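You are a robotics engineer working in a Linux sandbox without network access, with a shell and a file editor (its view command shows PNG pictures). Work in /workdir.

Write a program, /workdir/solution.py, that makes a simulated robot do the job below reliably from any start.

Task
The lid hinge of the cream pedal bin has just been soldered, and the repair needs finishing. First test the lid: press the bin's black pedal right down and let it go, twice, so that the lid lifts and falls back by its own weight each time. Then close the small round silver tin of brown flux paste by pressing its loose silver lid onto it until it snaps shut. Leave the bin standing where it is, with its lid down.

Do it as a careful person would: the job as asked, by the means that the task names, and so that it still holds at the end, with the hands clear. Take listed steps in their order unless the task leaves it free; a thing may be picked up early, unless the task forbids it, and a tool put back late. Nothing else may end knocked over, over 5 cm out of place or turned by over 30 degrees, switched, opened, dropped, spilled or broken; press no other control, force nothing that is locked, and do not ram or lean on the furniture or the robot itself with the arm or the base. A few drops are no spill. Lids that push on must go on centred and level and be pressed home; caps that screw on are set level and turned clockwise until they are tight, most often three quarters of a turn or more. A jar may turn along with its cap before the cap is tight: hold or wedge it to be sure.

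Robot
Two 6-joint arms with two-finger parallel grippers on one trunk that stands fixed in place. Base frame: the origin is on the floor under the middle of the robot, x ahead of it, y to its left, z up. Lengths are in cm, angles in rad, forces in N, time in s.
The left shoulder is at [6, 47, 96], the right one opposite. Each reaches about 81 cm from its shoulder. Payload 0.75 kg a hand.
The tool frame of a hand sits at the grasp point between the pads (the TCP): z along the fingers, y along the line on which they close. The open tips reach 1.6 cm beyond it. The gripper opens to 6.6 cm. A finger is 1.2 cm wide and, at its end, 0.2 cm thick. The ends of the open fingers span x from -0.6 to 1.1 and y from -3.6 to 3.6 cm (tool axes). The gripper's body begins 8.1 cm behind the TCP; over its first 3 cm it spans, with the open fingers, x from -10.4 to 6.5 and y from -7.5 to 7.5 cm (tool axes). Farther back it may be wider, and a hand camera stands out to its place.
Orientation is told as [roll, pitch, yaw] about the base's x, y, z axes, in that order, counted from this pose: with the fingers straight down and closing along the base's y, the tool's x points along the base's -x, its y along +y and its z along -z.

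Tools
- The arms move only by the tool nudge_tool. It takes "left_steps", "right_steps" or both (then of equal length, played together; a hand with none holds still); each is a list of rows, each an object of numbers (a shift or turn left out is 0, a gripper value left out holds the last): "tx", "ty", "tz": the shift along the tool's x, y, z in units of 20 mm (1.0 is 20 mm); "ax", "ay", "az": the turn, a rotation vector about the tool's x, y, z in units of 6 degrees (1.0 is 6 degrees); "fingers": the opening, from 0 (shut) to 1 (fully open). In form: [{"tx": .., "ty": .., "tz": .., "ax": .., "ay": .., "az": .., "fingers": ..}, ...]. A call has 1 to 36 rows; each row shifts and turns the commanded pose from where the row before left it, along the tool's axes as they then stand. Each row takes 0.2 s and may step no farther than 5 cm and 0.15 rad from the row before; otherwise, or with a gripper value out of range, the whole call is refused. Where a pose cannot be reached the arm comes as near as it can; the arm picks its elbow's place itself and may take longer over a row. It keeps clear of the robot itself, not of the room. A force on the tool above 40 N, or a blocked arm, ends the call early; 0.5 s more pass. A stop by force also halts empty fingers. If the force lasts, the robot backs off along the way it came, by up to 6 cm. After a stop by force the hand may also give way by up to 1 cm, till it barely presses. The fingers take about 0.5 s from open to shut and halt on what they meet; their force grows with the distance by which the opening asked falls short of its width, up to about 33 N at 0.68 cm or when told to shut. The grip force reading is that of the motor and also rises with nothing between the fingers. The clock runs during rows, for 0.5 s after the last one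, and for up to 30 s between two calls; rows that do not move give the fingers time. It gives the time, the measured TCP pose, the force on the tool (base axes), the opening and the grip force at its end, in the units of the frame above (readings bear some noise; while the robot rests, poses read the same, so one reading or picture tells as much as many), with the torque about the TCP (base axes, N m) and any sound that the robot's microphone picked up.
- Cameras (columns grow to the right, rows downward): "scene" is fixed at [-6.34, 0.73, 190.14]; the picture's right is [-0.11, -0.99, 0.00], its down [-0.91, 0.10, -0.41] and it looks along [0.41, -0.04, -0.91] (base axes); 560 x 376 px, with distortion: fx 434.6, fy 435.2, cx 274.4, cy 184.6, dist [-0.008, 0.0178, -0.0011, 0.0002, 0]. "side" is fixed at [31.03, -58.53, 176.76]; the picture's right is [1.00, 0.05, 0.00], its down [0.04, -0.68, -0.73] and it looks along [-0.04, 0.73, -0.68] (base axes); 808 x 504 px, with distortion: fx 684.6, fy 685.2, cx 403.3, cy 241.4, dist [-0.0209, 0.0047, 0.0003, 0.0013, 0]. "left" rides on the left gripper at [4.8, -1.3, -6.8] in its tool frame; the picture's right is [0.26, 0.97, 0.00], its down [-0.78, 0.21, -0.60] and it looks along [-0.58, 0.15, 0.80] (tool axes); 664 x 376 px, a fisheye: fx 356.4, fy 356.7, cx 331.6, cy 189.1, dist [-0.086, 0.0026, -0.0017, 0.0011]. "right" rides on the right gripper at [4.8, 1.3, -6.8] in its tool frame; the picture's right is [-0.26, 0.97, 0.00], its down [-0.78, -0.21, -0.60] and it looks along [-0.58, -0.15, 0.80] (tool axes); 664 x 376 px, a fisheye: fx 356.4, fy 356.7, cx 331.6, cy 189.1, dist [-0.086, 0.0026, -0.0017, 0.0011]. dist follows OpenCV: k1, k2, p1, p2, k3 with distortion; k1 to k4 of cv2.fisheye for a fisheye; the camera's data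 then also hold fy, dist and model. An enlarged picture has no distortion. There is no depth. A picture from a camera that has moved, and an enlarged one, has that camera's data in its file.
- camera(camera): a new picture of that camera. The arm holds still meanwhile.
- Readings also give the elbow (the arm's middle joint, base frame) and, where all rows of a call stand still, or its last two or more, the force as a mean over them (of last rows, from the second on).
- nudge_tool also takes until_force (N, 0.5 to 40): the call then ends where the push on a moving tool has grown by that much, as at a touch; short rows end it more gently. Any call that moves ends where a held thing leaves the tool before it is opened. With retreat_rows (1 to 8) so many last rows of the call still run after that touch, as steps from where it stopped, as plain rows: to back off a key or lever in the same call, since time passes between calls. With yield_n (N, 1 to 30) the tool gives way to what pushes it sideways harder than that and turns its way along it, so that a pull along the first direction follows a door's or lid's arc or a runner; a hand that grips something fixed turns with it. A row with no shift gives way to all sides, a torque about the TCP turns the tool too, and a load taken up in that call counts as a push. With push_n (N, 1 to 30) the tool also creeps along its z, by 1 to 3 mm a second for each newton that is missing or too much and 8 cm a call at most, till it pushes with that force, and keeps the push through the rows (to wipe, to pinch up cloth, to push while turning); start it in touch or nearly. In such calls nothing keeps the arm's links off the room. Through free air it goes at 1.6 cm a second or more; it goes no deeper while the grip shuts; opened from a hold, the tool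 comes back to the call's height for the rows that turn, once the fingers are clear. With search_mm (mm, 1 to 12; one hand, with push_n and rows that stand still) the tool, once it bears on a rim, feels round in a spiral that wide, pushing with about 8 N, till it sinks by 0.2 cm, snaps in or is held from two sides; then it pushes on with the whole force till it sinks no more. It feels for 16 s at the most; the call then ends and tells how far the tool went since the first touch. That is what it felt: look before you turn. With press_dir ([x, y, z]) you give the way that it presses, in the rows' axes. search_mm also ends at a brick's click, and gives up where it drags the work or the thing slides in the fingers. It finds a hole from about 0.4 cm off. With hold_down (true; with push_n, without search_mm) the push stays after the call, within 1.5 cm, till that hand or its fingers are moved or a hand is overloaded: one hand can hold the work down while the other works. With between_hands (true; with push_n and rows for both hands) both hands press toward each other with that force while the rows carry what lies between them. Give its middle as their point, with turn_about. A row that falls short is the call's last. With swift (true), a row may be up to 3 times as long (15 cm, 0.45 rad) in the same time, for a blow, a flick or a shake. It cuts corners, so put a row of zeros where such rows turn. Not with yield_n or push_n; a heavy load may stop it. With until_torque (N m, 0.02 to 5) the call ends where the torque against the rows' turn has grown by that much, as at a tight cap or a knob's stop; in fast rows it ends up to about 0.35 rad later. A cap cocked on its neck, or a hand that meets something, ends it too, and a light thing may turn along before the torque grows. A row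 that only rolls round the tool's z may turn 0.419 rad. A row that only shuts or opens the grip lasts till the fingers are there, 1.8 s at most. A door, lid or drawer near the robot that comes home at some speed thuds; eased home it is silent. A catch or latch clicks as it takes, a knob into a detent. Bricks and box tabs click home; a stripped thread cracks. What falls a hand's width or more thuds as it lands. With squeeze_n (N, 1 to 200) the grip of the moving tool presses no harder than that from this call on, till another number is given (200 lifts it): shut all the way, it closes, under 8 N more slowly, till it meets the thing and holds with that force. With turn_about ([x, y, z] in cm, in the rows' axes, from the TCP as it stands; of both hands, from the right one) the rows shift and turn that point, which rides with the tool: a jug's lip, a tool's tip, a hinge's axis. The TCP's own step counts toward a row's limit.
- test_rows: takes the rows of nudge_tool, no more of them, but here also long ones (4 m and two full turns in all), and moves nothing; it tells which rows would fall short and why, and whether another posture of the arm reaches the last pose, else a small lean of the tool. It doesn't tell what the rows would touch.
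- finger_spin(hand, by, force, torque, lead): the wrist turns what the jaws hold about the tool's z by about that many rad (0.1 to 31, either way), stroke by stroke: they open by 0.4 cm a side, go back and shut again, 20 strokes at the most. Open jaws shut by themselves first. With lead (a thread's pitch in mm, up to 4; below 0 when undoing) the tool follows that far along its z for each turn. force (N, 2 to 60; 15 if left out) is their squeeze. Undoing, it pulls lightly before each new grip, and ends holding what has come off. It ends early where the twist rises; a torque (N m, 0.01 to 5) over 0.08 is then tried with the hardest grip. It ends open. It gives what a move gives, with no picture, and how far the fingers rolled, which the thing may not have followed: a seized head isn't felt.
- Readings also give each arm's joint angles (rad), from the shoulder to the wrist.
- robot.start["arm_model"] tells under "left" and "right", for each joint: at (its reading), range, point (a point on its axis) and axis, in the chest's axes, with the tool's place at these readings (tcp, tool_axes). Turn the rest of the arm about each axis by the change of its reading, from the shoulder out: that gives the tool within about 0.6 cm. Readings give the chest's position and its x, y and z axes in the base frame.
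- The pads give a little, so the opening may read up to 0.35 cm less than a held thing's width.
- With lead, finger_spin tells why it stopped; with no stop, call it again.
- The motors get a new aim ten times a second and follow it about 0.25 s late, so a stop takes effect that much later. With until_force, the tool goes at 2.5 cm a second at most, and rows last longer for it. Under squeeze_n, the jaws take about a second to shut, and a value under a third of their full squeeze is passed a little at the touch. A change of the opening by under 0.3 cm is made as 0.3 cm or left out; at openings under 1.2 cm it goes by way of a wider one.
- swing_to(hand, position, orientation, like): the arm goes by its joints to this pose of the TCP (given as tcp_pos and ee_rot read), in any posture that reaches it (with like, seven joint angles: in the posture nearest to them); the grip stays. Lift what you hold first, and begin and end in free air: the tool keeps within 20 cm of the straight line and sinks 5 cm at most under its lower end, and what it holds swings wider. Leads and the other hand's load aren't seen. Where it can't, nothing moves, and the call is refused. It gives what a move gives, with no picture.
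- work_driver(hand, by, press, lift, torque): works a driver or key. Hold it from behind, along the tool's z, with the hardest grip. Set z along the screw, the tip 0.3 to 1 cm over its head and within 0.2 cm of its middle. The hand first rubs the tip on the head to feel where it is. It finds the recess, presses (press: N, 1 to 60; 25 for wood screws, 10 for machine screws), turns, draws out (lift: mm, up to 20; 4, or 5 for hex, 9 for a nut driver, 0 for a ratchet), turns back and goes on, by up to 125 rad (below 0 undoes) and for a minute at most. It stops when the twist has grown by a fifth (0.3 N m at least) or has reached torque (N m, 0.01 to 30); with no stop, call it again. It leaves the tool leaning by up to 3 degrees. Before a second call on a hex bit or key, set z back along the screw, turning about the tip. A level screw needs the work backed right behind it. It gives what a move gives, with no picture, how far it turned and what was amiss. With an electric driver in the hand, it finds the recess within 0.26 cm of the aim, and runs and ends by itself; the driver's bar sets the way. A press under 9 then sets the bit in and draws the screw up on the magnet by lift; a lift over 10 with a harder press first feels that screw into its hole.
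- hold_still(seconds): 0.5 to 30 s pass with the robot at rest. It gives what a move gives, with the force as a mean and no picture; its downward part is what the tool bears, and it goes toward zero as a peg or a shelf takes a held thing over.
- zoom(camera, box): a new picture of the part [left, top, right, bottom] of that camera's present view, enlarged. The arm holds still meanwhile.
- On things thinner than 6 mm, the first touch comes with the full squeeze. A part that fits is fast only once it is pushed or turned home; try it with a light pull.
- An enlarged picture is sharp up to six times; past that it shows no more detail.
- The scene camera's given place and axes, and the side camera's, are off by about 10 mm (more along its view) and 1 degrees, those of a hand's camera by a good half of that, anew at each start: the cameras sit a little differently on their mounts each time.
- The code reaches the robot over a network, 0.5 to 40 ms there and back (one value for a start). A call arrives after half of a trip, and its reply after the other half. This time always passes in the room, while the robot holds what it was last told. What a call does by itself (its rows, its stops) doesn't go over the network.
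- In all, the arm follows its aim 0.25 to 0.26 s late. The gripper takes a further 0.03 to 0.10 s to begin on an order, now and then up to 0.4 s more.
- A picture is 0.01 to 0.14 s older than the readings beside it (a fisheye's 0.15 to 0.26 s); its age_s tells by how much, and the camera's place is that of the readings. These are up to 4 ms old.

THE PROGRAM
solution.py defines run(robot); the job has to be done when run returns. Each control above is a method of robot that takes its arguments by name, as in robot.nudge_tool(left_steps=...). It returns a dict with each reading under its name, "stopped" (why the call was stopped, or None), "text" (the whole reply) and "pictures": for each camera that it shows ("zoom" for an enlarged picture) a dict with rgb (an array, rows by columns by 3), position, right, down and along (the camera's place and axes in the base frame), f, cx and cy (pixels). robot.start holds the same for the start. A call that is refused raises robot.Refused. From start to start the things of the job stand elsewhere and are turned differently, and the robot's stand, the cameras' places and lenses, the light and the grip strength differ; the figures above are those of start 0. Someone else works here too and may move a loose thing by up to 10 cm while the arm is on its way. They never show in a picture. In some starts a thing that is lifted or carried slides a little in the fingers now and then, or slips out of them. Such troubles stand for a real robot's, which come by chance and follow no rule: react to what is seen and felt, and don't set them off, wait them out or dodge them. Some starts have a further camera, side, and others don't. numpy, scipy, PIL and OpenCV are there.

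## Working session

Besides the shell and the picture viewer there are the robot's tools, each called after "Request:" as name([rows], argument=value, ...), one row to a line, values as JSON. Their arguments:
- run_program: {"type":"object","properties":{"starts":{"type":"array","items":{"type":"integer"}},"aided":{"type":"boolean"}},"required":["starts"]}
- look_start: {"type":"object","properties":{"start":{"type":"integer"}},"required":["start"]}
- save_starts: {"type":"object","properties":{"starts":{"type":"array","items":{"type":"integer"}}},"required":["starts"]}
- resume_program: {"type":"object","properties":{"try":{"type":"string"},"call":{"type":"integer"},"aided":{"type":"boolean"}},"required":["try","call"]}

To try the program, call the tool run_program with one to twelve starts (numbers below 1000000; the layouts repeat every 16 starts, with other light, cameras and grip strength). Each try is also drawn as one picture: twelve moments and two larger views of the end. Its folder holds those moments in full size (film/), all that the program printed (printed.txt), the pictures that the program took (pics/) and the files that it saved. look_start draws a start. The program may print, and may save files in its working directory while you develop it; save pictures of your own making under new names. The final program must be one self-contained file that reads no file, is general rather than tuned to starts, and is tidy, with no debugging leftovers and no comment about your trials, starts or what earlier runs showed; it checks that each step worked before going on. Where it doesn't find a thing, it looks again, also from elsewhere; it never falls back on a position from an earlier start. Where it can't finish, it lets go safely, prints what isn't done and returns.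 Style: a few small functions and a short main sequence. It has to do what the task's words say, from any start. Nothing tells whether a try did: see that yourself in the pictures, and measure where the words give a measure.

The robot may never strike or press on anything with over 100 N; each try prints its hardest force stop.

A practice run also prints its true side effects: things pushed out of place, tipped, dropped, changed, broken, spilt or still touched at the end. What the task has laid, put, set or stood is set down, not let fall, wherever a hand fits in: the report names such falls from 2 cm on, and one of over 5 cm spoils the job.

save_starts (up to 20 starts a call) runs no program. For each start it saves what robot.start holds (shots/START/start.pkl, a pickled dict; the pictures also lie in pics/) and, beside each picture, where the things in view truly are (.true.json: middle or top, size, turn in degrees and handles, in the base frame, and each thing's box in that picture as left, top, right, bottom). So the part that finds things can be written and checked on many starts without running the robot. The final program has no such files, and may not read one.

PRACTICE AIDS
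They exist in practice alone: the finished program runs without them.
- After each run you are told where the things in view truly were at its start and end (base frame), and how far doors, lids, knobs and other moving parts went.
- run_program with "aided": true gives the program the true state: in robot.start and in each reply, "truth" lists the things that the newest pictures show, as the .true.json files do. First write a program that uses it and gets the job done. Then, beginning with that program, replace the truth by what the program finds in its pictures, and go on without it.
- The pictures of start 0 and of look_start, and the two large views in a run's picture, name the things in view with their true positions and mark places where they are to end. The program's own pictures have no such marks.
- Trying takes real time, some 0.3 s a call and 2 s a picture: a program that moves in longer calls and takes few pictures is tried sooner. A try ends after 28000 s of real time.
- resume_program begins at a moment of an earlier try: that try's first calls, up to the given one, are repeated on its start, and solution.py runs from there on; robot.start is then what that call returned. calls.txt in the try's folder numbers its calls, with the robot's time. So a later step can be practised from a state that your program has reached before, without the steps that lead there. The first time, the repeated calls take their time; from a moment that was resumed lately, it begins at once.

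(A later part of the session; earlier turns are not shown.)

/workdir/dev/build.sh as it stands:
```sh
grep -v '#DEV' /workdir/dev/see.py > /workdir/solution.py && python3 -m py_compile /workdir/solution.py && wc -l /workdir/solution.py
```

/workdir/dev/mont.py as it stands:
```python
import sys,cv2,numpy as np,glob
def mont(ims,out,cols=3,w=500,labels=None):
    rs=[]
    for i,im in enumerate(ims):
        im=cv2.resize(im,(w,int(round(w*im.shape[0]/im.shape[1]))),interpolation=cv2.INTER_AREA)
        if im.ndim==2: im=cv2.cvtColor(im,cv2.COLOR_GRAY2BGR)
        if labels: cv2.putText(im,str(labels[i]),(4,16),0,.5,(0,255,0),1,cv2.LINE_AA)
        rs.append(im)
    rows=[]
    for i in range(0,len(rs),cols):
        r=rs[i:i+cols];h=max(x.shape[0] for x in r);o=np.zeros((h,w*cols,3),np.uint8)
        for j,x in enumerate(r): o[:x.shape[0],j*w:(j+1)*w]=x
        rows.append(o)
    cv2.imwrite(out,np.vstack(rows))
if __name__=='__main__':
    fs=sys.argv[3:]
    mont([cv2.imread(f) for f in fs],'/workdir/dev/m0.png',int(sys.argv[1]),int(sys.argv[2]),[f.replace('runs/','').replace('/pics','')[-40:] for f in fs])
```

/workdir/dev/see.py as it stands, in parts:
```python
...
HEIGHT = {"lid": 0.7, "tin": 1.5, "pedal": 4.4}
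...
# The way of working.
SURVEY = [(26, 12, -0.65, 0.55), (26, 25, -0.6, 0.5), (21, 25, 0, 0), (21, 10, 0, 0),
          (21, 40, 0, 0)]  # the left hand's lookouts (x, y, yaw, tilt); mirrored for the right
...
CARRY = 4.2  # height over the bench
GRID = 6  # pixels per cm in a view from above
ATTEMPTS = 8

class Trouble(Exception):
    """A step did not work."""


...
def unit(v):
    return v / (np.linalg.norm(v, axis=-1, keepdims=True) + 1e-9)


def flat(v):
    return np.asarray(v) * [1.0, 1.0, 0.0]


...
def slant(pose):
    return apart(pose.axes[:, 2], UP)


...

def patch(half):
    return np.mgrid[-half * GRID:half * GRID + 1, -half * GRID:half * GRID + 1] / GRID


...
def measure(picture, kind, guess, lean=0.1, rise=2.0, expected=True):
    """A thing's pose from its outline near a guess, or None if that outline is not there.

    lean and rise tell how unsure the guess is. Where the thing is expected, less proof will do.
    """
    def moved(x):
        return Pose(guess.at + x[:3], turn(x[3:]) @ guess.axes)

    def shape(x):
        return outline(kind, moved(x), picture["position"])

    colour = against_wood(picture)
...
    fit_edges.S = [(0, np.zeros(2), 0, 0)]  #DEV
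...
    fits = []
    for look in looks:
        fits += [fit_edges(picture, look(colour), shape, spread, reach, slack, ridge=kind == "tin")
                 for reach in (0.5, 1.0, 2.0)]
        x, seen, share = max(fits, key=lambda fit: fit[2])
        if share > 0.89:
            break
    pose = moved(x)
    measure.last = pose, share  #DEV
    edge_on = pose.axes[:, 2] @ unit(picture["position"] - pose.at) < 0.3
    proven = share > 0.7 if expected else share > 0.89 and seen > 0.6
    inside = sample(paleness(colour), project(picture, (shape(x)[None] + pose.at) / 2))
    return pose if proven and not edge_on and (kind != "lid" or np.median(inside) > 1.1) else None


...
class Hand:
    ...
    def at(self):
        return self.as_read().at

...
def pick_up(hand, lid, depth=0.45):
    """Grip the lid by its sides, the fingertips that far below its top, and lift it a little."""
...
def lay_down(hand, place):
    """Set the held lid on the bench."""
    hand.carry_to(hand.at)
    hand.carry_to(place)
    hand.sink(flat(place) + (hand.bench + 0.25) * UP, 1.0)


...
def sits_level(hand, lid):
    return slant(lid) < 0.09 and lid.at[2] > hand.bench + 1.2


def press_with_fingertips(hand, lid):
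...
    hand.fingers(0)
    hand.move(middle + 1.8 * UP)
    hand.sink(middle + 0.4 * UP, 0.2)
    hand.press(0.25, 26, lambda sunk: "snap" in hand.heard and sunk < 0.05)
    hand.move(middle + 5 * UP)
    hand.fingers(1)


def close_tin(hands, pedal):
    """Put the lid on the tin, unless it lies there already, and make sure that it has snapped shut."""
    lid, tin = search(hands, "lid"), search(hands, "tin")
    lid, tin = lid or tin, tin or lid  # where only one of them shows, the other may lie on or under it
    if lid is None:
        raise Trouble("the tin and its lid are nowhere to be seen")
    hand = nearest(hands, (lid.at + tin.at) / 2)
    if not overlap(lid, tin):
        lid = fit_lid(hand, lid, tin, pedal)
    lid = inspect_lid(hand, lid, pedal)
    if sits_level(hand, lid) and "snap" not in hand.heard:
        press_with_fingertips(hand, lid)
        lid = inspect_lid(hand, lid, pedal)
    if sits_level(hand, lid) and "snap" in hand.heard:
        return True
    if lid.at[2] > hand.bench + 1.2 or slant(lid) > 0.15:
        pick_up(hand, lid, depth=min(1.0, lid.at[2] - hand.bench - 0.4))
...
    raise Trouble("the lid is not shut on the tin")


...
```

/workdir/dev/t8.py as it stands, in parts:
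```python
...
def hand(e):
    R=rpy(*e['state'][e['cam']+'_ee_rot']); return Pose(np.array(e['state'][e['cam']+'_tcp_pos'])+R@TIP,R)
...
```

View /workdir/dev/m0.png

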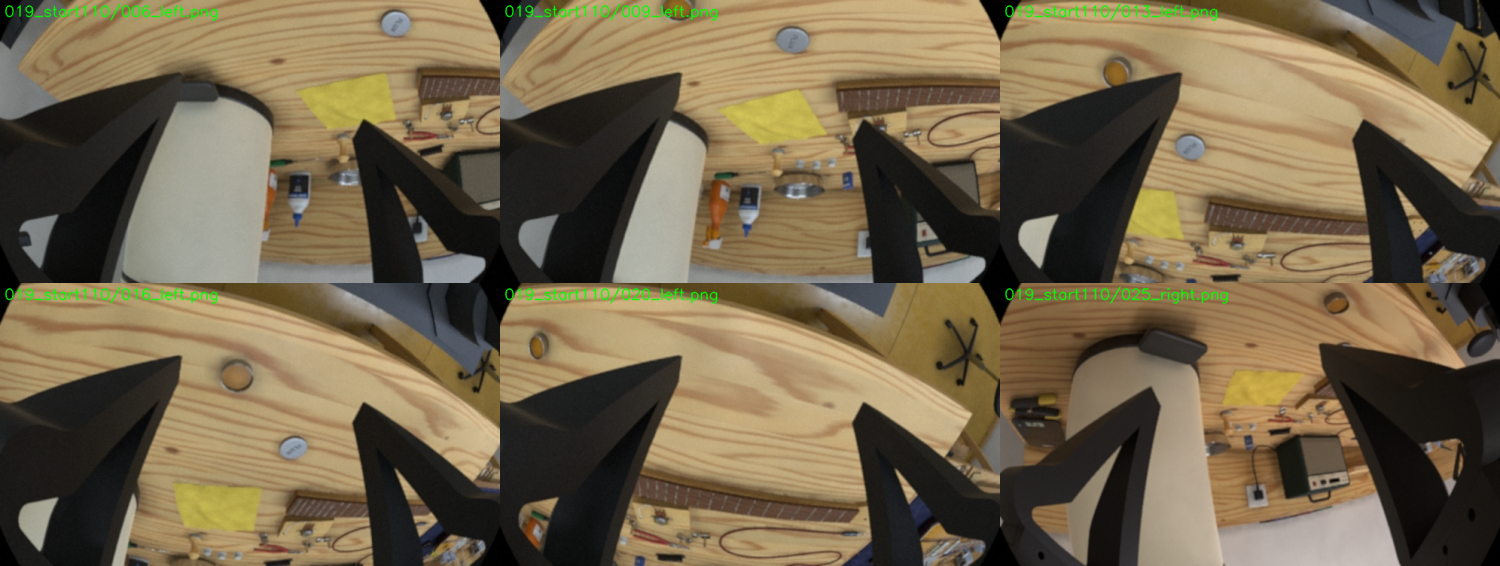

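```bash
cd /workdir && python3 - <<'EOF'
s=open('dev/see.py').read()
def rep(a,b):
    global s
    assert s.count(a)==1,(a,s.count(a)); s=s.replace(a,b)
rep('(26, 12, -0.65, 0.55)','(26, 12, -0.78, 0.55)')
rep('slant(lid) < 0.09 and','slant(lid) < 0.13 and')
rep('''    if lid.at[2] > hand.bench + 1.2 or slant(lid) > 0.15:
        pick_up(hand, lid, depth=min(1.0, lid.at[2] - hand.bench - 0.4))
        lay_down(hand, lid.at + 8 * unit(flat(hand.rest - lid.at)))
''','''    lift_off_if_askew(hand, lid)
''')
rep('''def close_tin(''','''def lift_off_if_askew(hand, lid):
    """Lay a lid that leans on the tin, or rides on its rim, aside for a fresh attempt."""
    height = lid.at[2] - hand.bench
    if slant(lid) > 0.08 or height > HEIGHT["tin"] + HEIGHT["lid"] - 0.1:
        pick_up(hand, lid, depth=np.clip(height - 0.4, 0.45, 1.0))
        lay_down(hand, lid.at + 8 * unit(flat(hand.rest - lid.at)))


def close_tin(''')
rep('''def press_with_fingertips(hand, lid):
''','''def press_with_fingertips(hand, lid):
    """Press home a lid that lies loose on the tin."""
''')
rep('''def patch(half):
''','''def patch(half):
    """The x and y of a square's pixels in a view from above, from its middle."""
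''')
rep('''class Trouble(Exception)''','''class Trouble(Exception)''')
rep('''GRID = 6  #''','''SURE = 0.89  # share of an outline on clear edges that proves a thing
GRID = 6  #''')
s=s.replace('share > 0.89','share > SURE')
open('dev/see.py','w').write(s)
EOF
bash dev/build.sh; grep -n "DEV\|open(\|pickle\|truth" solution.py; sed -n '/^def measure/,/^def spot/p;/^def approach/,/^def nearest/p;/^def fit_lid/,$p' solution.py
```

```text
706 /workdir/solution.py
def measure(picture, kind, guess, lean=0.1, rise=2.0, expected=True):
    """A thing's pose from its outline near a guess, or None if that outline is not there.

    lean and rise tell how unsure the guess is. Where the thing is expected, less proof will do.
    """
    def moved(x):
        return Pose(guess.at + x[:3], turn(x[3:]) @ guess.axes)

    def shape(x):
        return outline(kind, moved(x), picture["position"])

    colour = against_wood(picture)
    looks = {"pedal": [slatiness, darkness], "lid": [silveriness, darkness], "tin": [greyness]}[kind]
    spread, slack = np.array([2, 2, rise, lean, lean, 0.3]), 0.17 if kind == "pedal" else 0.05
    fits = []
    for look in looks:
        fits += [fit_edges(picture, look(colour), shape, spread, reach, slack, ridge=kind == "tin")
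                 for reach in (0.5, 1.0, 2.0)]
        x, seen, share = max(fits, key=lambda fit: fit[2])
        if share > SURE:
            break
    pose = moved(x)
    edge_on = pose.axes[:, 2] @ unit(picture["position"] - pose.at) < 0.3
    proven = share > 0.7 if expected else share > SURE and seen > 0.6
    inside = sample(paleness(colour), project(picture, (shape(x)[None] + pose.at) / 2))
    return pose if proven and not edge_on and (kind != "lid" or np.median(inside) > 1.1) else None


def spot(picture, kind, middle=WORK_MIDDLE, half=WORK_HALF):
def approach(hand, kind, thing, yaw, views, lies_flat=False):
    """Close in on a thing, measuring it anew from each view: (back, away) in tool axes, and tilt."""
    for back, away, tilt in views:
        axes = leaning(yaw, tilt)
        hand.move(thing.at + axes @ [back, 0, -away], axes)
        picture = hand.look()
        seen = spot(picture, kind, thing.at, (16, 16)) or measure(picture, kind, thing, lean=0.3)
        if seen is None or apart(seen.at, thing.at) > 1.5 + 0.4 * away:
            raise Trouble(f"the {kind} is not where it was seen")
        thing = hand.level_by(seen) if lies_flat else seen
    return thing


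def nearest(hands, place):
def fit_lid(hand, lid, tin, pedal):
    """Carry the lid to the tin, press it on and let go; gives where it should now be."""
    yaw, tilt = posture(hand, tin.at, pedal, lid.at)
    tin = approach(hand, "tin", tin, yaw, close_views(tilt), lies_flat=True)
    hand.bench, skew_at_tin = tin.at[2] - HEIGHT["tin"], hand.skew
    lid_yaw, _ = posture(hand, lid.at, pedal, tin.at, [tilt])
    lid = approach(hand, "lid", lid, lid_yaw, close_views(tilt), lies_flat=True)
    if overlap(lid, tin):
        hand.skew = skew_at_tin
        return lid
    pick_up(hand, lid)
    hand.skew = skew_at_tin
    try:
        tin = line_up(hand, tin, leaning(yaw, tilt))
    except Trouble:
        if hand.holds_lid():
            lay_down(hand, lid.at)
        raise
    seat = hand.at - 0.55 * UP
    hand.sink(seat, 1.0)
    hand.press(0.25, 24, lambda sunk: "snap" in hand.heard and sunk < 0.05 or hand.at[2] < seat[2] - 0.6)
    hand.let_go()
    return Pose(tin.at + 0.2 * UP, tin.axes)


def inspect_lid(hand, lid, pedal):
    """Measure a lid that may lie aslant, with the fingers clear of what it leans on."""
    tilts = TILTS if "snap" in hand.heard else [0.1]
    for view in range(3):
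        yaw, tilt = posture(hand, lid.at, pedal, lid.at - 6 * flat(lid.axes[:, 2]), tilts)
        lid = approach(hand, "lid", lid, yaw, [close_views(tilt)[view]])
    return lid


def sits_level(hand, lid):
    return slant(lid) < 0.13 and lid.at[2] > hand.bench + 1.2


def press_with_fingertips(hand, lid):
    """Press home a lid that lies loose on the tin."""
    middle = lid.at + 0.8 * flat(hand.axes[:, 2])
    hand.fingers(0)
    hand.move(middle + 1.8 * UP)
    hand.sink(middle + 0.4 * UP, 0.2)
    hand.press(0.25, 26, lambda sunk: "snap" in hand.heard and sunk < 0.05)
    hand.move(middle + 5 * UP)
    hand.fingers(1)


def lift_off_if_askew(hand, lid):
    """Lay a lid that leans on the tin, or rides on its rim, aside for a fresh attempt."""
    height = lid.at[2] - hand.bench
    if slant(lid) > 0.08 or height > HEIGHT["tin"] + HEIGHT["lid"] - 0.1:
        pick_up(hand, lid, depth=np.clip(height - 0.4, 0.45, 1.0))
        lay_down(hand, lid.at + 8 * unit(flat(hand.rest - lid.at)))


def close_tin(hands, pedal):
    """Put the lid on the tin, unless it lies there already, and make sure that it has snapped shut."""
    lid, tin = search(hands, "lid"), search(hands, "tin")
    lid, tin = lid or tin, tin or lid  # where only one of them shows, the other may lie on or under it
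    if lid is None:
        raise Trouble("the tin and its lid are nowhere to be seen")
    hand = nearest(hands, (lid.at + tin.at) / 2)
    if not overlap(lid, tin):
        lid = fit_lid(hand, lid, tin, pedal)
    lid = inspect_lid(hand, lid, pedal)
    if sits_level(hand, lid) and "snap" not in hand.heard:
        press_with_fingertips(hand, lid)
        lid = inspect_lid(hand, lid, pedal)
    if sits_level(hand, lid) and "snap" in hand.heard:
        return True
    lift_off_if_askew(hand, lid)
    raise Trouble("the lid is not shut on the tin")


# ---------------------------------------------------------------- the job

def clear_hands(hands):
    for hand, _ in product(hands, range(2)):
        with suppress(Trouble, hand.robot.Refused):
            hand.withdraw()


def keep_trying(step, hands, *known):
    """Repeat a step until it works, with the hands clear after each attempt. Gives its result or None."""
    for _ in range(ATTEMPTS):
        try:
            return step(hands, *known)
        except (Trouble, hands[0].robot.Refused) as trouble:
            print(f"Trouble: {trouble}.")
        finally:
            clear_hands(hands)
    return None


def run(robot):
    hands, landings = [Hand(robot, "left"), Hand(robot, "right")], []
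    clear_hands(hands)
    pedal = keep_trying(test_bin_lid, hands, landings)
    if pedal is None:
        print(f"Not done: the lid test ({len(landings)} of 2 presses made) and closing the tin.")
    elif not keep_trying(close_tin, hands, pedal):
        print("Not done: the tin is not snapped shut.")
    elif not all(landings):
        print("The tin is shut, but the lid test is in doubt: the bin's lid was not heard to land each time.")
    else:
        print("Done: the bin's lid is tested twice and the tin is snapped shut.")
```

Request:
run_program(starts=[2000,3001,4002,5003,6004,7005,8006,9007,1000,2001,3002,4003])

```text
start 2000: the program ran to its end; ended at 142 s after 154 calls; force stops 0; side effects: none; picture: runs/020_start2000/film.png
truly, at the start (base frame, cm): pedal middle [45.5, 1.9, 94.0], turned to -0.0 degrees (shut 0.0, open 6.0); flux tin middle [32.0, 12.7, 90.8], turned -109.0 degrees; flux tin lid middle [41.0, 33.0, 90.4], turned -90.0 degrees; white jig wire middle [59.9, 41.3, 92.0], turned to 12.0 degrees (shut -8.0, open 22.0); yellow polishing cloth middle [60.3, 25.7, 90.2], its own corners [[51.3, 31.6, 90.2], [54.2, 16.5, 90.3], [69.0, 20.3, 90.4], [66.3, 34.9, 90.3]], 97% lying open
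truly, at the end (base frame, cm): pedal middle [45.5, 1.9, 94.0], turned to -0.0 degrees (shut 0.0, open 6.0); flux tin middle [31.9, 12.8, 90.8], turned -109.0 degrees; loose guitar neck middle [52.4, 66.5, 91.2], turned -89.0 degrees; white jig wire middle [59.9, 41.3, 92.0], turned to 12.0 degrees (shut -8.0, open 22.0); potentiometer wiring jig middle [61.5, 45.0, 91.6], turned -81.0 degrees; flux tin lid middle [31.9, 12.8, 91.6], turned -129.0 degrees; yellow polishing cloth middle [60.3, 25.7, 90.2], its own corners [[51.3, 31.6, 90.2], [54.2, 16.5, 90.3], [69.0, 20.3, 90.4], [66.3, 34.9, 90.3]], 97% lying open
truly, parts that move: pedal turns from 0 (shut) to 6 (open) degrees: -0 at the start, -0 to 6.5 on the way, -0 at the end; white jig wire turns from -8 (shut) to 22 (open) degrees: 12 at the start, 12 to 12 on the way, 12 at the end; pedal bin lid turns from 0 (shut) to 94 (open) degrees: -0 at the start, -0 to 39.2 on the way, -0 at the end; red pliers handle turns from 0 (shut) to 32 (open) degrees: -0 at the start, -0 to -0 on the way, -0 at the end
Done: the bin's lid is tested twice and the tin is snapped shut.

start 3001: the program ran to its end; ended at 138 s after 154 calls; force stops 0; side effects: none; picture: runs/020_start3001/film.png
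truly, at the start (base frame, cm): pedal middle [50.5, -3.1, 94.0], turned to -0.0 degrees (shut 0.0, open 6.0); flux tin middle [38.5, 21.4, 90.8], turned -163.0 degrees; flux tin lid middle [46.0, 28.0, 90.4], turned -90.0 degrees; white jig wire middle [64.9, 36.3, 92.0], turned to 12.0 degrees (shut -8.0, open 22.0); potentiometer wiring jig middle [66.5, 40.0, 91.6], turned -81.0 degrees; loose guitar neck middle [57.4, 61.5, 91.2], turned -89.0 degrees; yellow polishing cloth middle [65.3, 20.7, 90.2], its own corners [[56.3, 26.6, 90.2], [59.2, 11.5, 90.3], [74.0, 15.3, 90.4], [71.3, 29.9, 90.3]], 97% lying open; spare machine head middle [73.6, 33.0, 91.7], turned -150.0 degrees; spare machine head middle [72.9, 48.5, 91.7], turned -70.0 degrees
truly, at the end (base frame, cm): pedal middle [50.6, -3.1, 94.0], turned to -0.0 degrees (shut 0.0, open 6.0); flux tin middle [38.2, 21.4, 90.8], turned -162.0 degrees; flux tin lid middle [38.2, 21.4, 91.6], turned -99.0 degrees; loose guitar neck middle [57.4, 61.5, 91.2], turned -89.0 degrees; white jig wire middle [64.9, 36.3, 92.0], turned to 12.0 degrees (shut -8.0, open 22.0); potentiometer wiring jig middle [66.5, 40.0, 91.6], turned -81.0 degrees
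truly, parts that move: pedal turns from 0 (shut) to 6 (open) degrees: -0 at the start, -0 to 6.5 on the way, -0 at the end; white jig wire turns from -8 (shut) to 22 (open) degrees: 12 at the start, 12 to 12 on the way, 12 at the end; pedal bin lid turns from 0 (shut) to 94 (open) degrees: -0 at the start, -0 to 38.5 on the way, -0 at the end; red pliers handle turns from 0 (shut) to 32 (open) degrees: -0 at the start, -0 to -0 on the way, -0 at the end
Done: the bin's lid is tested twice and the tin is snapped shut.

start 4002: the program ran to its end; ended at 153 s after 170 calls; force stops 0; side effects: none; picture: runs/020_start4002/film.png
truly, at the start (base frame, cm): pedal middle [45.5, -8.1, 94.0], turned to -0.0 degrees (shut 0.0, open 6.0); flux tin middle [35.4, 12.5, 90.8], turned 47.0 degrees; flux tin lid middle [41.0, 23.0, 90.4], turned -90.0 degrees; white jig wire middle [59.9, 31.3, 92.0], turned to 12.0 degrees (shut -8.0, open 22.0); potentiometer wiring jig middle [61.5, 35.0, 91.6], turned -81.0 degrees; yellow polishing cloth middle [60.3, 15.7, 90.2], its own corners [[51.3, 21.6, 90.2], [54.2, 6.5, 90.3], [69.0, 10.3, 90.4], [66.3, 24.9, 90.3]], 97% lying open; loose guitar neck middle [52.4, 56.5, 91.2], turned -89.0 degrees; spare machine head middle [68.6, 28.0, 91.7], turned -150.0 degrees
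truly, at the end (base frame, cm): pedal middle [45.5, -8.1, 94.0], turned to -0.0 degrees (shut 0.0, open 6.0); flux tin middle [37.2, 4.4, 90.8], turned 53.0 degrees; loose guitar neck middle [52.4, 56.5, 91.2], turned -89.0 degrees; white jig wire middle [59.9, 31.3, 92.0], turned to 12.0 degrees (shut -8.0, open 22.0); potentiometer wiring jig middle [61.5, 35.0, 91.6], turned -81.0 degrees; spare machine head middle [67.9, 43.5, 91.7], turned -70.0 degrees
truly, parts that move: pedal turns from 0 (shut) to 6 (open) degrees: -0 at the start, -0 to 6.5 on the way, -0 at the end; white jig wire turns from -8 (shut) to 22 (open) degrees: 12 at the start, 12 to 12 on the way, 12 at the end; pedal bin lid turns from 0 (shut) to 94 (open) degrees: -0 at the start, -0 to 42.8 on the way, -0 at the end; red pliers handle turns from 0 (shut) to 32 (open) degrees: -0 at the start, -0 to -0 on the way, -0 at the end
Trouble: the tin is not where it was seen.
Done: the bin's lid is tested twice and the tin is snapped shut.

start 5003: the program ran to its end; ended at 139 s after 151 calls; force stops 0; side effects: none; picture: runs/020_start5003/film.png
truly, at the start (base frame, cm): pedal middle [45.5, -3.1, 94.0], turned to -0.0 degrees (shut 0.0, open 6.0); flux tin middle [46.4, 17.1, 90.8], turned 150.0 degrees; flux tin lid middle [41.0, 28.0, 90.4], turned -90.0 degrees; white jig wire middle [59.9, 36.3, 92.0], turned to 12.0 degrees (shut -8.0, open 22.0); potentiometer wiring jig middle [61.5, 40.0, 91.6], turned -81.0 degrees; yellow polishing cloth middle [60.3, 20.7, 90.2], its own corners [[51.3, 26.6, 90.2], [54.2, 11.5, 90.3], [69.0, 15.3, 90.4], [66.3, 29.9, 90.3]], 97% lying open; loose guitar neck middle [52.4, 61.5, 91.2], turned -89.0 degrees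; spare machine head middle [68.6, 33.0, 91.7], turned -150.0 degrees; spare machine head middle [67.9, 48.5, 91.7], turned -70.0 degrees; spare machine head middle [70.7, 45.3, 91.7], turned 50.0 degrees
truly, at the end (base frame, cm): pedal middle [45.5, -3.0, 94.0], turned to -0.0 degrees (shut 0.0, open 6.0); flux tin middle [46.3, 17.2, 90.8], turned 150.0 degrees; loose guitar neck middle [52.4, 61.5, 91.2], turned -89.0 degrees; white jig wire middle [59.9, 36.3, 92.0], turned to 12.0 degrees (shut -8.0, open 22.0); potentiometer wiring jig middle [61.5, 40.0, 91.6], turned -81.0 degrees; flux tin lid middle [46.3, 17.2, 91.6], turned -97.0 degrees; spare machine head middle [67.9, 48.5, 91.7], turned -70.0 degrees
truly, parts that move: pedal turns from 0 (shut) to 6 (open) degrees: -0 at the start, -0 to 6.5 on the way, -0 at the end; white jig wire turns from -8 (shut) to 22 (open) degrees: 12 at the start, 12 to 12 on the way, 12 at the end; pedal bin lid turns from 0 (shut) to 94 (open) degrees: -0 at the start, -0 to 27.7 on the way, -0 at the end; red pliers handle turns from 0 (shut) to 32 (open) degrees: -0 at the start, -0 to -0 on the way, -0 at the end
Done: the bin's lid is tested twice and the tin is snapped shut.

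start 6004: the program ran to its end; ended at 146 s after 164 calls; force stops 0; side effects: none; picture: runs/020_start6004/film.png
truly, at the start (base frame, cm): pedal middle [45.5, -3.1, 94.0], turned to -0.0 degrees (shut 0.0, open 6.0); flux tin middle [29.2, 17.0, 90.8], turned -102.0 degrees; flux tin lid middle [41.0, 28.0, 90.4], turned -90.0 degrees; white jig wire middle [59.9, 36.3, 92.0], turned to 12.0 degrees (shut -8.0, open 22.0); potentiometer wiring jig middle [61.5, 40.0, 91.6], turned -81.0 degrees; loose guitar neck middle [52.4, 61.5, 91.2], turned -89.0 degrees; pedal bin middle [60.0, -7.0, 107.3], turned -105.0 degrees; pedal bin lid middle [59.9, -7.0, 126.4], turned to -0.0 degrees (shut 0.0, open 94.0); yellow polishing cloth middle [60.3, 20.7, 90.2], its own corners [[51.3, 26.6, 90.2], [54.3, 11.4, 90.3], [69.0, 15.3, 90.4], [66.3, 29.9, 90.3]], 97% lying open; spare machine head middle [68.6, 33.0, 91.7], turned -150.0 degrees; spare machine head middle [67.9, 48.5, 91.7], turned -70.0 degrees; spare machine head middle [70.7, 45.3, 91.7], turned 50.0 degrees; red pliers handle middle [74.1, 39.5, 90.5], turned to -0.0 degrees (shut 0.0, open 32.0)
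truly, at the end (base frame, cm): pedal middle [45.5, -3.1, 94.0], turned to -0.0 degrees (shut 0.0, open 6.0); flux tin middle [29.1, 17.0, 90.8], turned -100.0 degrees; loose guitar neck middle [52.4, 61.5, 91.2], turned -89.0 degrees; flux tin lid middle [29.1, 17.0, 91.6], turned -105.0 degrees; white jig wire middle [59.9, 36.3, 92.0], turned to 12.0 degrees (shut -8.0, open 22.0); potentiometer wiring jig middle [61.5, 40.0, 91.6], turned -81.0 degrees
truly, parts that move: pedal turns from 0 (shut) to 6 (open) degrees: -0 at the start, -0 to 6.5 on the way, -0 at the end; white jig wire turns from -8 (shut) to 22 (open) degrees: 12 at the start, 12 to 12 on the way, 12 at the end; pedal bin lid turns from 0 (shut) to 94 (open) degrees: -0 at the start, -0 to 27.7 on the way, -0 at the end; red pliers handle turns from 0 (shut) to 32 (open) degrees: -0 at the start, -0 to -0 on the way, -0 at the end
Done: the bin's lid is tested twice and the tin is snapped shut.

start 7005: the program ran to its end; ended at 151 s after 169 calls; force stops 0; side effects: none; picture: runs/020_start7005/film.png
truly, at the start (base frame, cm): pedal middle [45.5, -3.1, 94.0], turned to -0.0 degrees (shut 0.0, open 6.0); flux tin middle [31.4, 20.2, 90.8], turned -112.0 degrees; flux tin lid middle [41.0, 28.0, 90.4], turned -90.0 degrees; white jig wire middle [59.9, 36.3, 92.0], turned to 12.0 degrees (shut -8.0, open 22.0); yellow polishing cloth middle [60.3, 20.7, 90.2], its own corners [[51.3, 26.6, 90.2], [54.2, 11.5, 90.3], [69.0, 15.3, 90.4], [66.3, 29.9, 90.3]], 97% lying open; potentiometer wiring jig middle [61.5, 40.0, 91.6], turned -81.0 degrees; loose guitar neck middle [52.4, 61.5, 91.2], turned -89.0 degrees; spare machine head middle [68.6, 33.0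, 91.7], turned -150.0 degrees
truly, at the end (base frame, cm): pedal middle [45.6, -3.0, 94.0], turned to -0.0 degrees (shut 0.0, open 6.0); flux tin middle [31.9, 27.9, 90.8], turned -126.0 degrees; flux tin lid middle [31.9, 27.9, 91.6], turned -97.0 degrees; loose guitar neck middle [52.4, 61.5, 91.2], turned -89.0 degrees; white jig wire middle [59.9, 36.3, 92.0], turned to 12.0 degrees (shut -8.0, open 22.0); potentiometer wiring jig middle [61.5, 40.0, 91.6], turned -81.0 degrees
truly, parts that move: pedal turns from 0 (shut) to 6 (open) degrees: -0 at the start, -0 to 6.5 on the way, -0 at the end; white jig wire turns from -8 (shut) to 22 (open) degrees: 12 at the start, 12 to 12 on the way, 12 at the end; pedal bin lid turns from 0 (shut) to 94 (open) degrees: -0 at the start, -0 to 26 on the way, -0 at the end; red pliers handle turns from 0 (shut) to 32 (open) degrees: -0 at the start, -0 to -0 on the way, -0 at the end
Trouble: the tin is not where it was seen.
Done: the bin's lid is tested twice and the tin is snapped shut.

start 8006: the program ran to its end; ended at 143 s after 158 calls; force stops 0; side effects: none; picture: runs/020_start8006/film.png
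truly, at the start (base frame, cm): pedal middle [45.5, 1.9, 94.0], turned to -0.0 degrees (shut 0.0, open 6.0); flux tin middle [47.7, 23.2, 90.8], turned 52.0 degrees; flux tin lid middle [41.0, 33.0, 90.4], turned -90.0 degrees; white jig wire middle [59.9, 41.3, 92.0], turned to 12.0 degrees (shut -8.0, open 22.0); yellow polishing cloth middle [60.3, 25.7, 90.2], its own corners [[51.3, 31.6, 90.2], [54.2, 16.5, 90.3], [69.0, 20.3, 90.4], [66.3, 34.9, 90.3]], 97% lying open; potentiometer wiring jig middle [61.5, 45.0, 91.6], turned -81.0 degrees
truly, at the end (base frame, cm): pedal middle [45.5, 1.9, 94.0], turned to -0.0 degrees (shut 0.0, open 6.0); flux tin middle [47.5, 23.4, 90.8], turned 52.0 degrees; loose guitar neck middle [52.4, 66.5, 91.2], turned -89.0 degrees; flux tin lid middle [47.5, 23.4, 91.6], turned -100.0 degrees; white jig wire middle [59.9, 41.3, 92.0], turned to 12.0 degrees (shut -8.0, open 22.0); potentiometer wiring jig middle [61.5, 45.0, 91.6], turned -81.0 degrees; yellow polishing cloth middle [60.3, 25.7, 90.2], its own corners [[51.3, 31.6, 90.2], [54.2, 16.5, 90.3], [69.0, 20.3, 90.4], [66.3, 34.9, 90.3]], 97% lying open
truly, parts that move: pedal turns from 0 (shut) to 6 (open) degrees: -0 at the start, -0 to 6.5 on the way, -0 at the end; white jig wire turns from -8 (shut) to 22 (open) degrees: 12 at the start, 12 to 12 on the way, 12 at the end; pedal bin lid turns from 0 (shut) to 94 (open) degrees: -0 at the start, -0 to 35.8 on the way, -0 at the end; red pliers handle turns from 0 (shut) to 32 (open) degrees: -0 at the start, -0 to -0 on the way, -0 at the end
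Done: the bin's lid is tested twice and the tin is snapped shut.

start 9007: the program ran to its end; ended at 146 s after 159 calls; force stops 0; side effects: none; picture: runs/020_start9007/film.png
truly, at the start (base frame, cm): pedal middle [45.5, 1.9, 94.0], turned to -0.0 degrees (shut 0.0, open 6.0); flux tin middle [41.6, 17.2, 90.8], turned 160.0 degrees; flux tin lid middle [41.0, 33.0, 90.4], turned -90.0 degrees; white jig wire middle [59.9, 41.3, 92.0], turned to 12.0 degrees (shut -8.0, open 22.0); potentiometer wiring jig middle [61.5, 45.0, 91.6], turned -81.0 degrees; loose guitar neck middle [52.4, 66.5, 91.2], turned -89.0 degrees; yellow polishing cloth middle [60.3, 25.7, 90.2], its own corners [[51.3, 31.6, 90.2], [54.2, 16.5, 90.3], [69.0, 20.3, 90.4], [66.3, 34.9, 90.3]], 97% lying open; spare machine head middle [68.6, 38.0, 91.7], turned -150.0 degrees; spare machine head middle [67.9, 53.5, 91.7], turned -70.0 degrees; spare machine head middle [70.7, 50.3, 91.7], turned 50.0 degrees; red pliers handle middle [74.1, 44.5, 90.5], turned to -0.0 degrees (shut 0.0, open 32.0); red pliers middle [75.7, 45.0, 90.5], turned -98.0 degrees; felt wax dauber middle [73.0, 23.0, 93.1], turned -90.0 degrees; spare control knob middle [80.0, 35.0, 90.8], turned -90.0 degrees
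truly, at the end (base frame, cm): pedal middle [45.5, 1.9, 94.0], turned to -0.0 degrees (shut 0.0, open 6.0); flux tin middle [41.3, 17.4, 90.8], turned 158.0 degrees; loose guitar neck middle [52.4, 66.5, 91.2], turned -89.0 degrees; white jig wire middle [59.9, 41.3, 92.0], turned to 12.0 degrees (shut -8.0, open 22.0); flux tin lid middle [41.3, 17.4, 91.6], turned -109.0 degrees; potentiometer wiring jig middle [61.5, 45.0, 91.6], turned -81.0 degrees; yellow polishing cloth middle [60.3, 25.7, 90.2], its own corners [[51.3, 31.6, 90.2], [54.2, 16.5, 90.3], [69.0, 20.3, 90.4], [66.3, 34.9, 90.3]], 97% lying open
truly, parts that move: pedal turns from 0 (shut) to 6 (open) degrees: -0 at the start, -0 to 6.5 on the way, -0 at the end; white jig wire turns from -8 (shut) to 22 (open) degrees: 12 at the start, 12 to 12 on the way, 12 at the end; red pliers handle turns from 0 (shut) to 32 (open) degrees: -0 at the start, -0 to -0 on the way, -0 at the end; pedal bin lid turns from 0 (shut) to 94 (open) degrees: -0 at the start, -0 to 40.3 on the way, -0 at the end
Done: the bin's lid is tested twice and the tin is snapped shut.

start 1000: the program ran to its end; ended at 153 s after 166 calls; force stops 0; side effects: none; picture: runs/020_start1000/film.png
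truly, at the start (base frame, cm): pedal middle [50.5, -3.1, 94.0], turned to -0.0 degrees (shut 0.0, open 6.0); flux tin middle [39.0, 17.4, 90.8], turned 179.0 degrees; flux tin lid middle [46.0, 28.0, 90.4], turned -90.0 degrees; yellow polishing cloth middle [65.3, 20.7, 90.2], its own corners [[56.3, 26.6, 90.2], [59.3, 11.4, 90.3], [74.0, 15.3, 90.4], [71.3, 29.9, 90.3]], 97% lying open
truly, at the end (base frame, cm): pedal middle [50.6, -3.0, 94.0], turned to -0.0 degrees (shut 0.0, open 6.0); flux tin middle [45.9, 13.3, 90.8], turned 177.0 degrees; loose guitar neck middle [57.4, 61.5, 91.2], turned -89.0 degrees; white jig wire middle [64.9, 36.3, 92.0], turned to 12.0 degrees (shut -8.0, open 22.0); potentiometer wiring jig middle [66.5, 40.0, 91.6], turned -81.0 degrees; flux tin lid middle [45.9, 13.3, 91.6], turned -106.0 degrees
truly, parts that move: pedal turns from 0 (shut) to 6 (open) degrees: -0 at the start, -0 to 6.5 on the way, -0 at the end; white jig wire turns from -8 (shut) to 22 (open) degrees: 12 at the start, 12 to 12 on the way, 12 at the end; pedal bin lid turns from 0 (shut) to 94 (open) degrees: -0 at the start, -0 to 30.9 on the way, -0 at the end; red pliers handle turns from 0 (shut) to 32 (open) degrees: -0 at the start, -0 to -0 on the way, -0 at the end
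Trouble: the tin is not where it was seen.
Done: the bin's lid is tested twice and the tin is snapped shut.

start 2001: the program ran to its end; ended at 140 s after 158 calls; force stops 0; side effects: none; picture: runs/020_start2001/film.png
truly, at the start (base frame, cm): pedal middle [45.5, -3.1, 94.0], turned to -0.0 degrees (shut 0.0, open 6.0); flux tin middle [28.4, 17.5, 90.8], turned 101.0 degrees; flux tin lid middle [41.0, 28.0, 90.4], turned -90.0 degrees; white jig wire middle [59.9, 36.3, 92.0], turned to 12.0 degrees (shut -8.0, open 22.0); potentiometer wiring jig middle [61.5, 40.0, 91.6], turned -81.0 degrees; pedal bin middle [60.0, -7.0, 107.3], turned -105.0 degrees; yellow polishing cloth middle [60.3, 20.7, 90.2], its own corners [[51.3, 26.6, 90.2], [54.2, 11.5, 90.3], [69.0, 15.3, 90.4], [66.3, 29.9, 90.3]], 97% lying open; loose guitar neck middle [52.4, 61.5, 91.2], turned -89.0 degrees; pedal bin lid middle [59.9, -7.0, 126.4], turned to -0.0 degrees (shut 0.0, open 94.0); spare machine head middle [68.6, 33.0, 91.7], turned -150.0 degrees; spare machine head middle [67.9, 48.5, 91.7], turned -70.0 degrees; spare machine head middle [70.7, 45.3, 91.7], turned 50.0 degrees; red pliers handle middle [74.1, 39.5, 90.5], turned to -0.0 degrees (shut 0.0, open 32.0); felt wax dauber middle [73.0, 18.0, 93.1], turned -90.0 degrees; red pliers middle [75.7, 40.0, 90.5], turned -98.0 degrees
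truly, at the end (base frame, cm): pedal middle [45.4, -3.3, 94.0], turned to -0.0 degrees (shut 0.0, open 6.0); flux tin middle [28.3, 17.5, 90.8], turned 101.0 degrees; loose guitar neck middle [52.4, 61.5, 91.2], turned -89.0 degrees; flux tin lid middle [28.3, 17.5, 91.6], turned -111.0 degrees; white jig wire middle [59.9, 36.3, 92.0], turned to 12.0 degrees (shut -8.0, open 22.0); potentiometer wiring jig middle [61.5, 40.0, 91.6], turned -81.0 degrees
truly, parts that move: pedal turns from 0 (shut) to 6 (open) degrees: -0 at the start, -0 to 6.5 on the way, -0 at the end; white jig wire turns from -8 (shut) to 22 (open) degrees: 12 at the start, 12 to 12 on the way, 12 at the end; pedal bin lid turns from 0 (shut) to 94 (open) degrees: -0 at the start, -0 to 40.9 on the way, -0 at the end; red pliers handle turns from 0 (shut) to 32 (open) degrees: -0 at the start, -0 to -0 on the way, -0 at the end
Done: the bin's lid is tested twice and the tin is snapped shut.

start 3002: the program ran to its end; ended at 155 s after 177 calls; force stops 0; side effects: none; picture: runs/020_start3002/film.png
truly, at the start (base frame, cm): pedal middle [45.5, 1.9, 94.0], turned to -0.0 degrees (shut 0.0, open 6.0); flux tin middle [46.0, 26.5, 90.8], turned 156.0 degrees; flux tin lid middle [41.0, 33.0, 90.4], turned -90.0 degrees; white jig wire middle [59.9, 41.3, 92.0], turned to 12.0 degrees (shut -8.0, open 22.0); yellow polishing cloth middle [60.3, 25.7, 90.2], its own corners [[51.3, 31.6, 90.2], [54.2, 16.5, 90.3], [69.0, 20.3, 90.4], [66.3, 34.9, 90.3]], 97% lying open; potentiometer wiring jig middle [61.5, 45.0, 91.6], turned -81.0 degrees; loose guitar neck middle [52.4, 66.5, 91.2], turned -89.0 degrees
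truly, at the end (base frame, cm): pedal middle [45.5, 1.8, 94.0], turned to -0.0 degrees (shut 0.0, open 6.0); flux tin middle [43.1, 20.4, 90.8], turned 137.0 degrees; loose guitar neck middle [52.4, 66.5, 91.2], turned -89.0 degrees; flux tin lid middle [43.1, 20.4, 91.6], turned -105.0 degrees; white jig wire middle [59.9, 41.3, 92.0], turned to 12.0 degrees (shut -8.0, open 22.0); potentiometer wiring jig middle [61.5, 45.0, 91.6], turned -81.0 degrees; yellow polishing cloth middle [60.3, 25.7, 90.2], its own corners [[51.3, 31.6, 90.2], [54.2, 16.5, 90.3], [69.0, 20.3, 90.4], [66.3, 34.9, 90.3]], 97% lying open
truly, parts that move: pedal turns from 0 (shut) to 6 (open) degrees: -0 at the start, -0 to 6.5 on the way, -0 at the end; white jig wire turns from -8 (shut) to 22 (open) degrees: 12 at the start, 12 to 12 on the way, 12 at the end; pedal bin lid turns from 0 (shut) to 94 (open) degrees: -0 at the start, -0 to 25.6 on the way, -0 at the end; red pliers handle turns from 0 (shut) to 32 (open) degrees: -0 at the start, -0 to -0 on the way, -0 at the end
Trouble: the tin is not where it was seen.
Done: the bin's lid is tested twice and the tin is snapped shut.

start 4003: the program ran to its end; ended at 134 s after 146 calls; force stops 0; side effects: none; picture: runs/020_start4003/film.png
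truly, at the start (base frame, cm): pedal middle [50.5, -8.1, 94.0], turned to -0.0 degrees (shut 0.0, open 6.0); flux tin middle [41.8, 7.8, 90.8], turned 98.0 degrees; flux tin lid middle [46.0, 23.0, 90.4], turned -90.0 degrees; white jig wire middle [64.9, 31.3, 92.0], turned to 12.0 degrees (shut -8.0, open 22.0); yellow polishing cloth middle [65.3, 15.7, 90.2], its own corners [[56.3, 21.6, 90.2], [59.2, 6.5, 90.3], [74.0, 10.3, 90.4], [71.3, 24.9, 90.3]], 97% lying open; potentiometer wiring jig middle [66.5, 35.0, 91.6], turned -81.0 degrees; loose guitar neck middle [57.4, 56.5, 91.2], turned -89.0 degrees; spare machine head middle [73.6, 28.0, 91.7], turned -150.0 degrees
truly, at the end (base frame, cm): pedal middle [50.6, -8.1, 94.0], turned to -0.0 degrees (shut 0.0, open 6.0); flux tin middle [41.6, 8.1, 90.8], turned 98.0 degrees; loose guitar neck middle [57.4, 56.5, 91.2], turned -89.0 degrees; white jig wire middle [64.9, 31.3, 92.0], turned to 12.0 degrees (shut -8.0, open 22.0); potentiometer wiring jig middle [66.5, 35.0, 91.6], turned -81.0 degrees
truly, parts that move: pedal turns from 0 (shut) to 6 (open) degrees: -0 at the start, -0 to 6.5 on the way, -0 at the end; white jig wire turns from -8 (shut) to 22 (open) degrees: 12 at the start, 12 to 12 on the way, 12 at the end; pedal bin lid turns from 0 (shut) to 94 (open) degrees: -0 at the start, -0 to 36.7 on the way, -0 at the end; red pliers handle turns from 0 (shut) to 32 (open) degrees: -0 at the start, -0 to -0 on the way, -0 at the end
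Done: the bin's lid is tested twice and the tin is snapped shut.
```

```bash
cd /workdir && wc -l solution.py && ls -d runs/020_start* && python3 dev/mont.py 4 400 $(for d in runs/020_start*; do ls $d/pics/*_left.png | tail -1; done) && ls runs/020_start4002 runs/020_start4003
```

```text
706 solution.py
runs/020_start1000
runs/020_start2000
runs/020_start2001
runs/020_start3001
runs/020_start3002
runs/020_start4002
runs/020_start4003
runs/020_start5003
runs/020_start6004
runs/020_start7005
runs/020_start8006
runs/020_start9007
runs/020_start4002:
calls.txt
film
film.png
pics
printed.txt
solution.py

runs/020_start4003:
calls.txt
film
film.png
pics
printed.txt
solution.py
```

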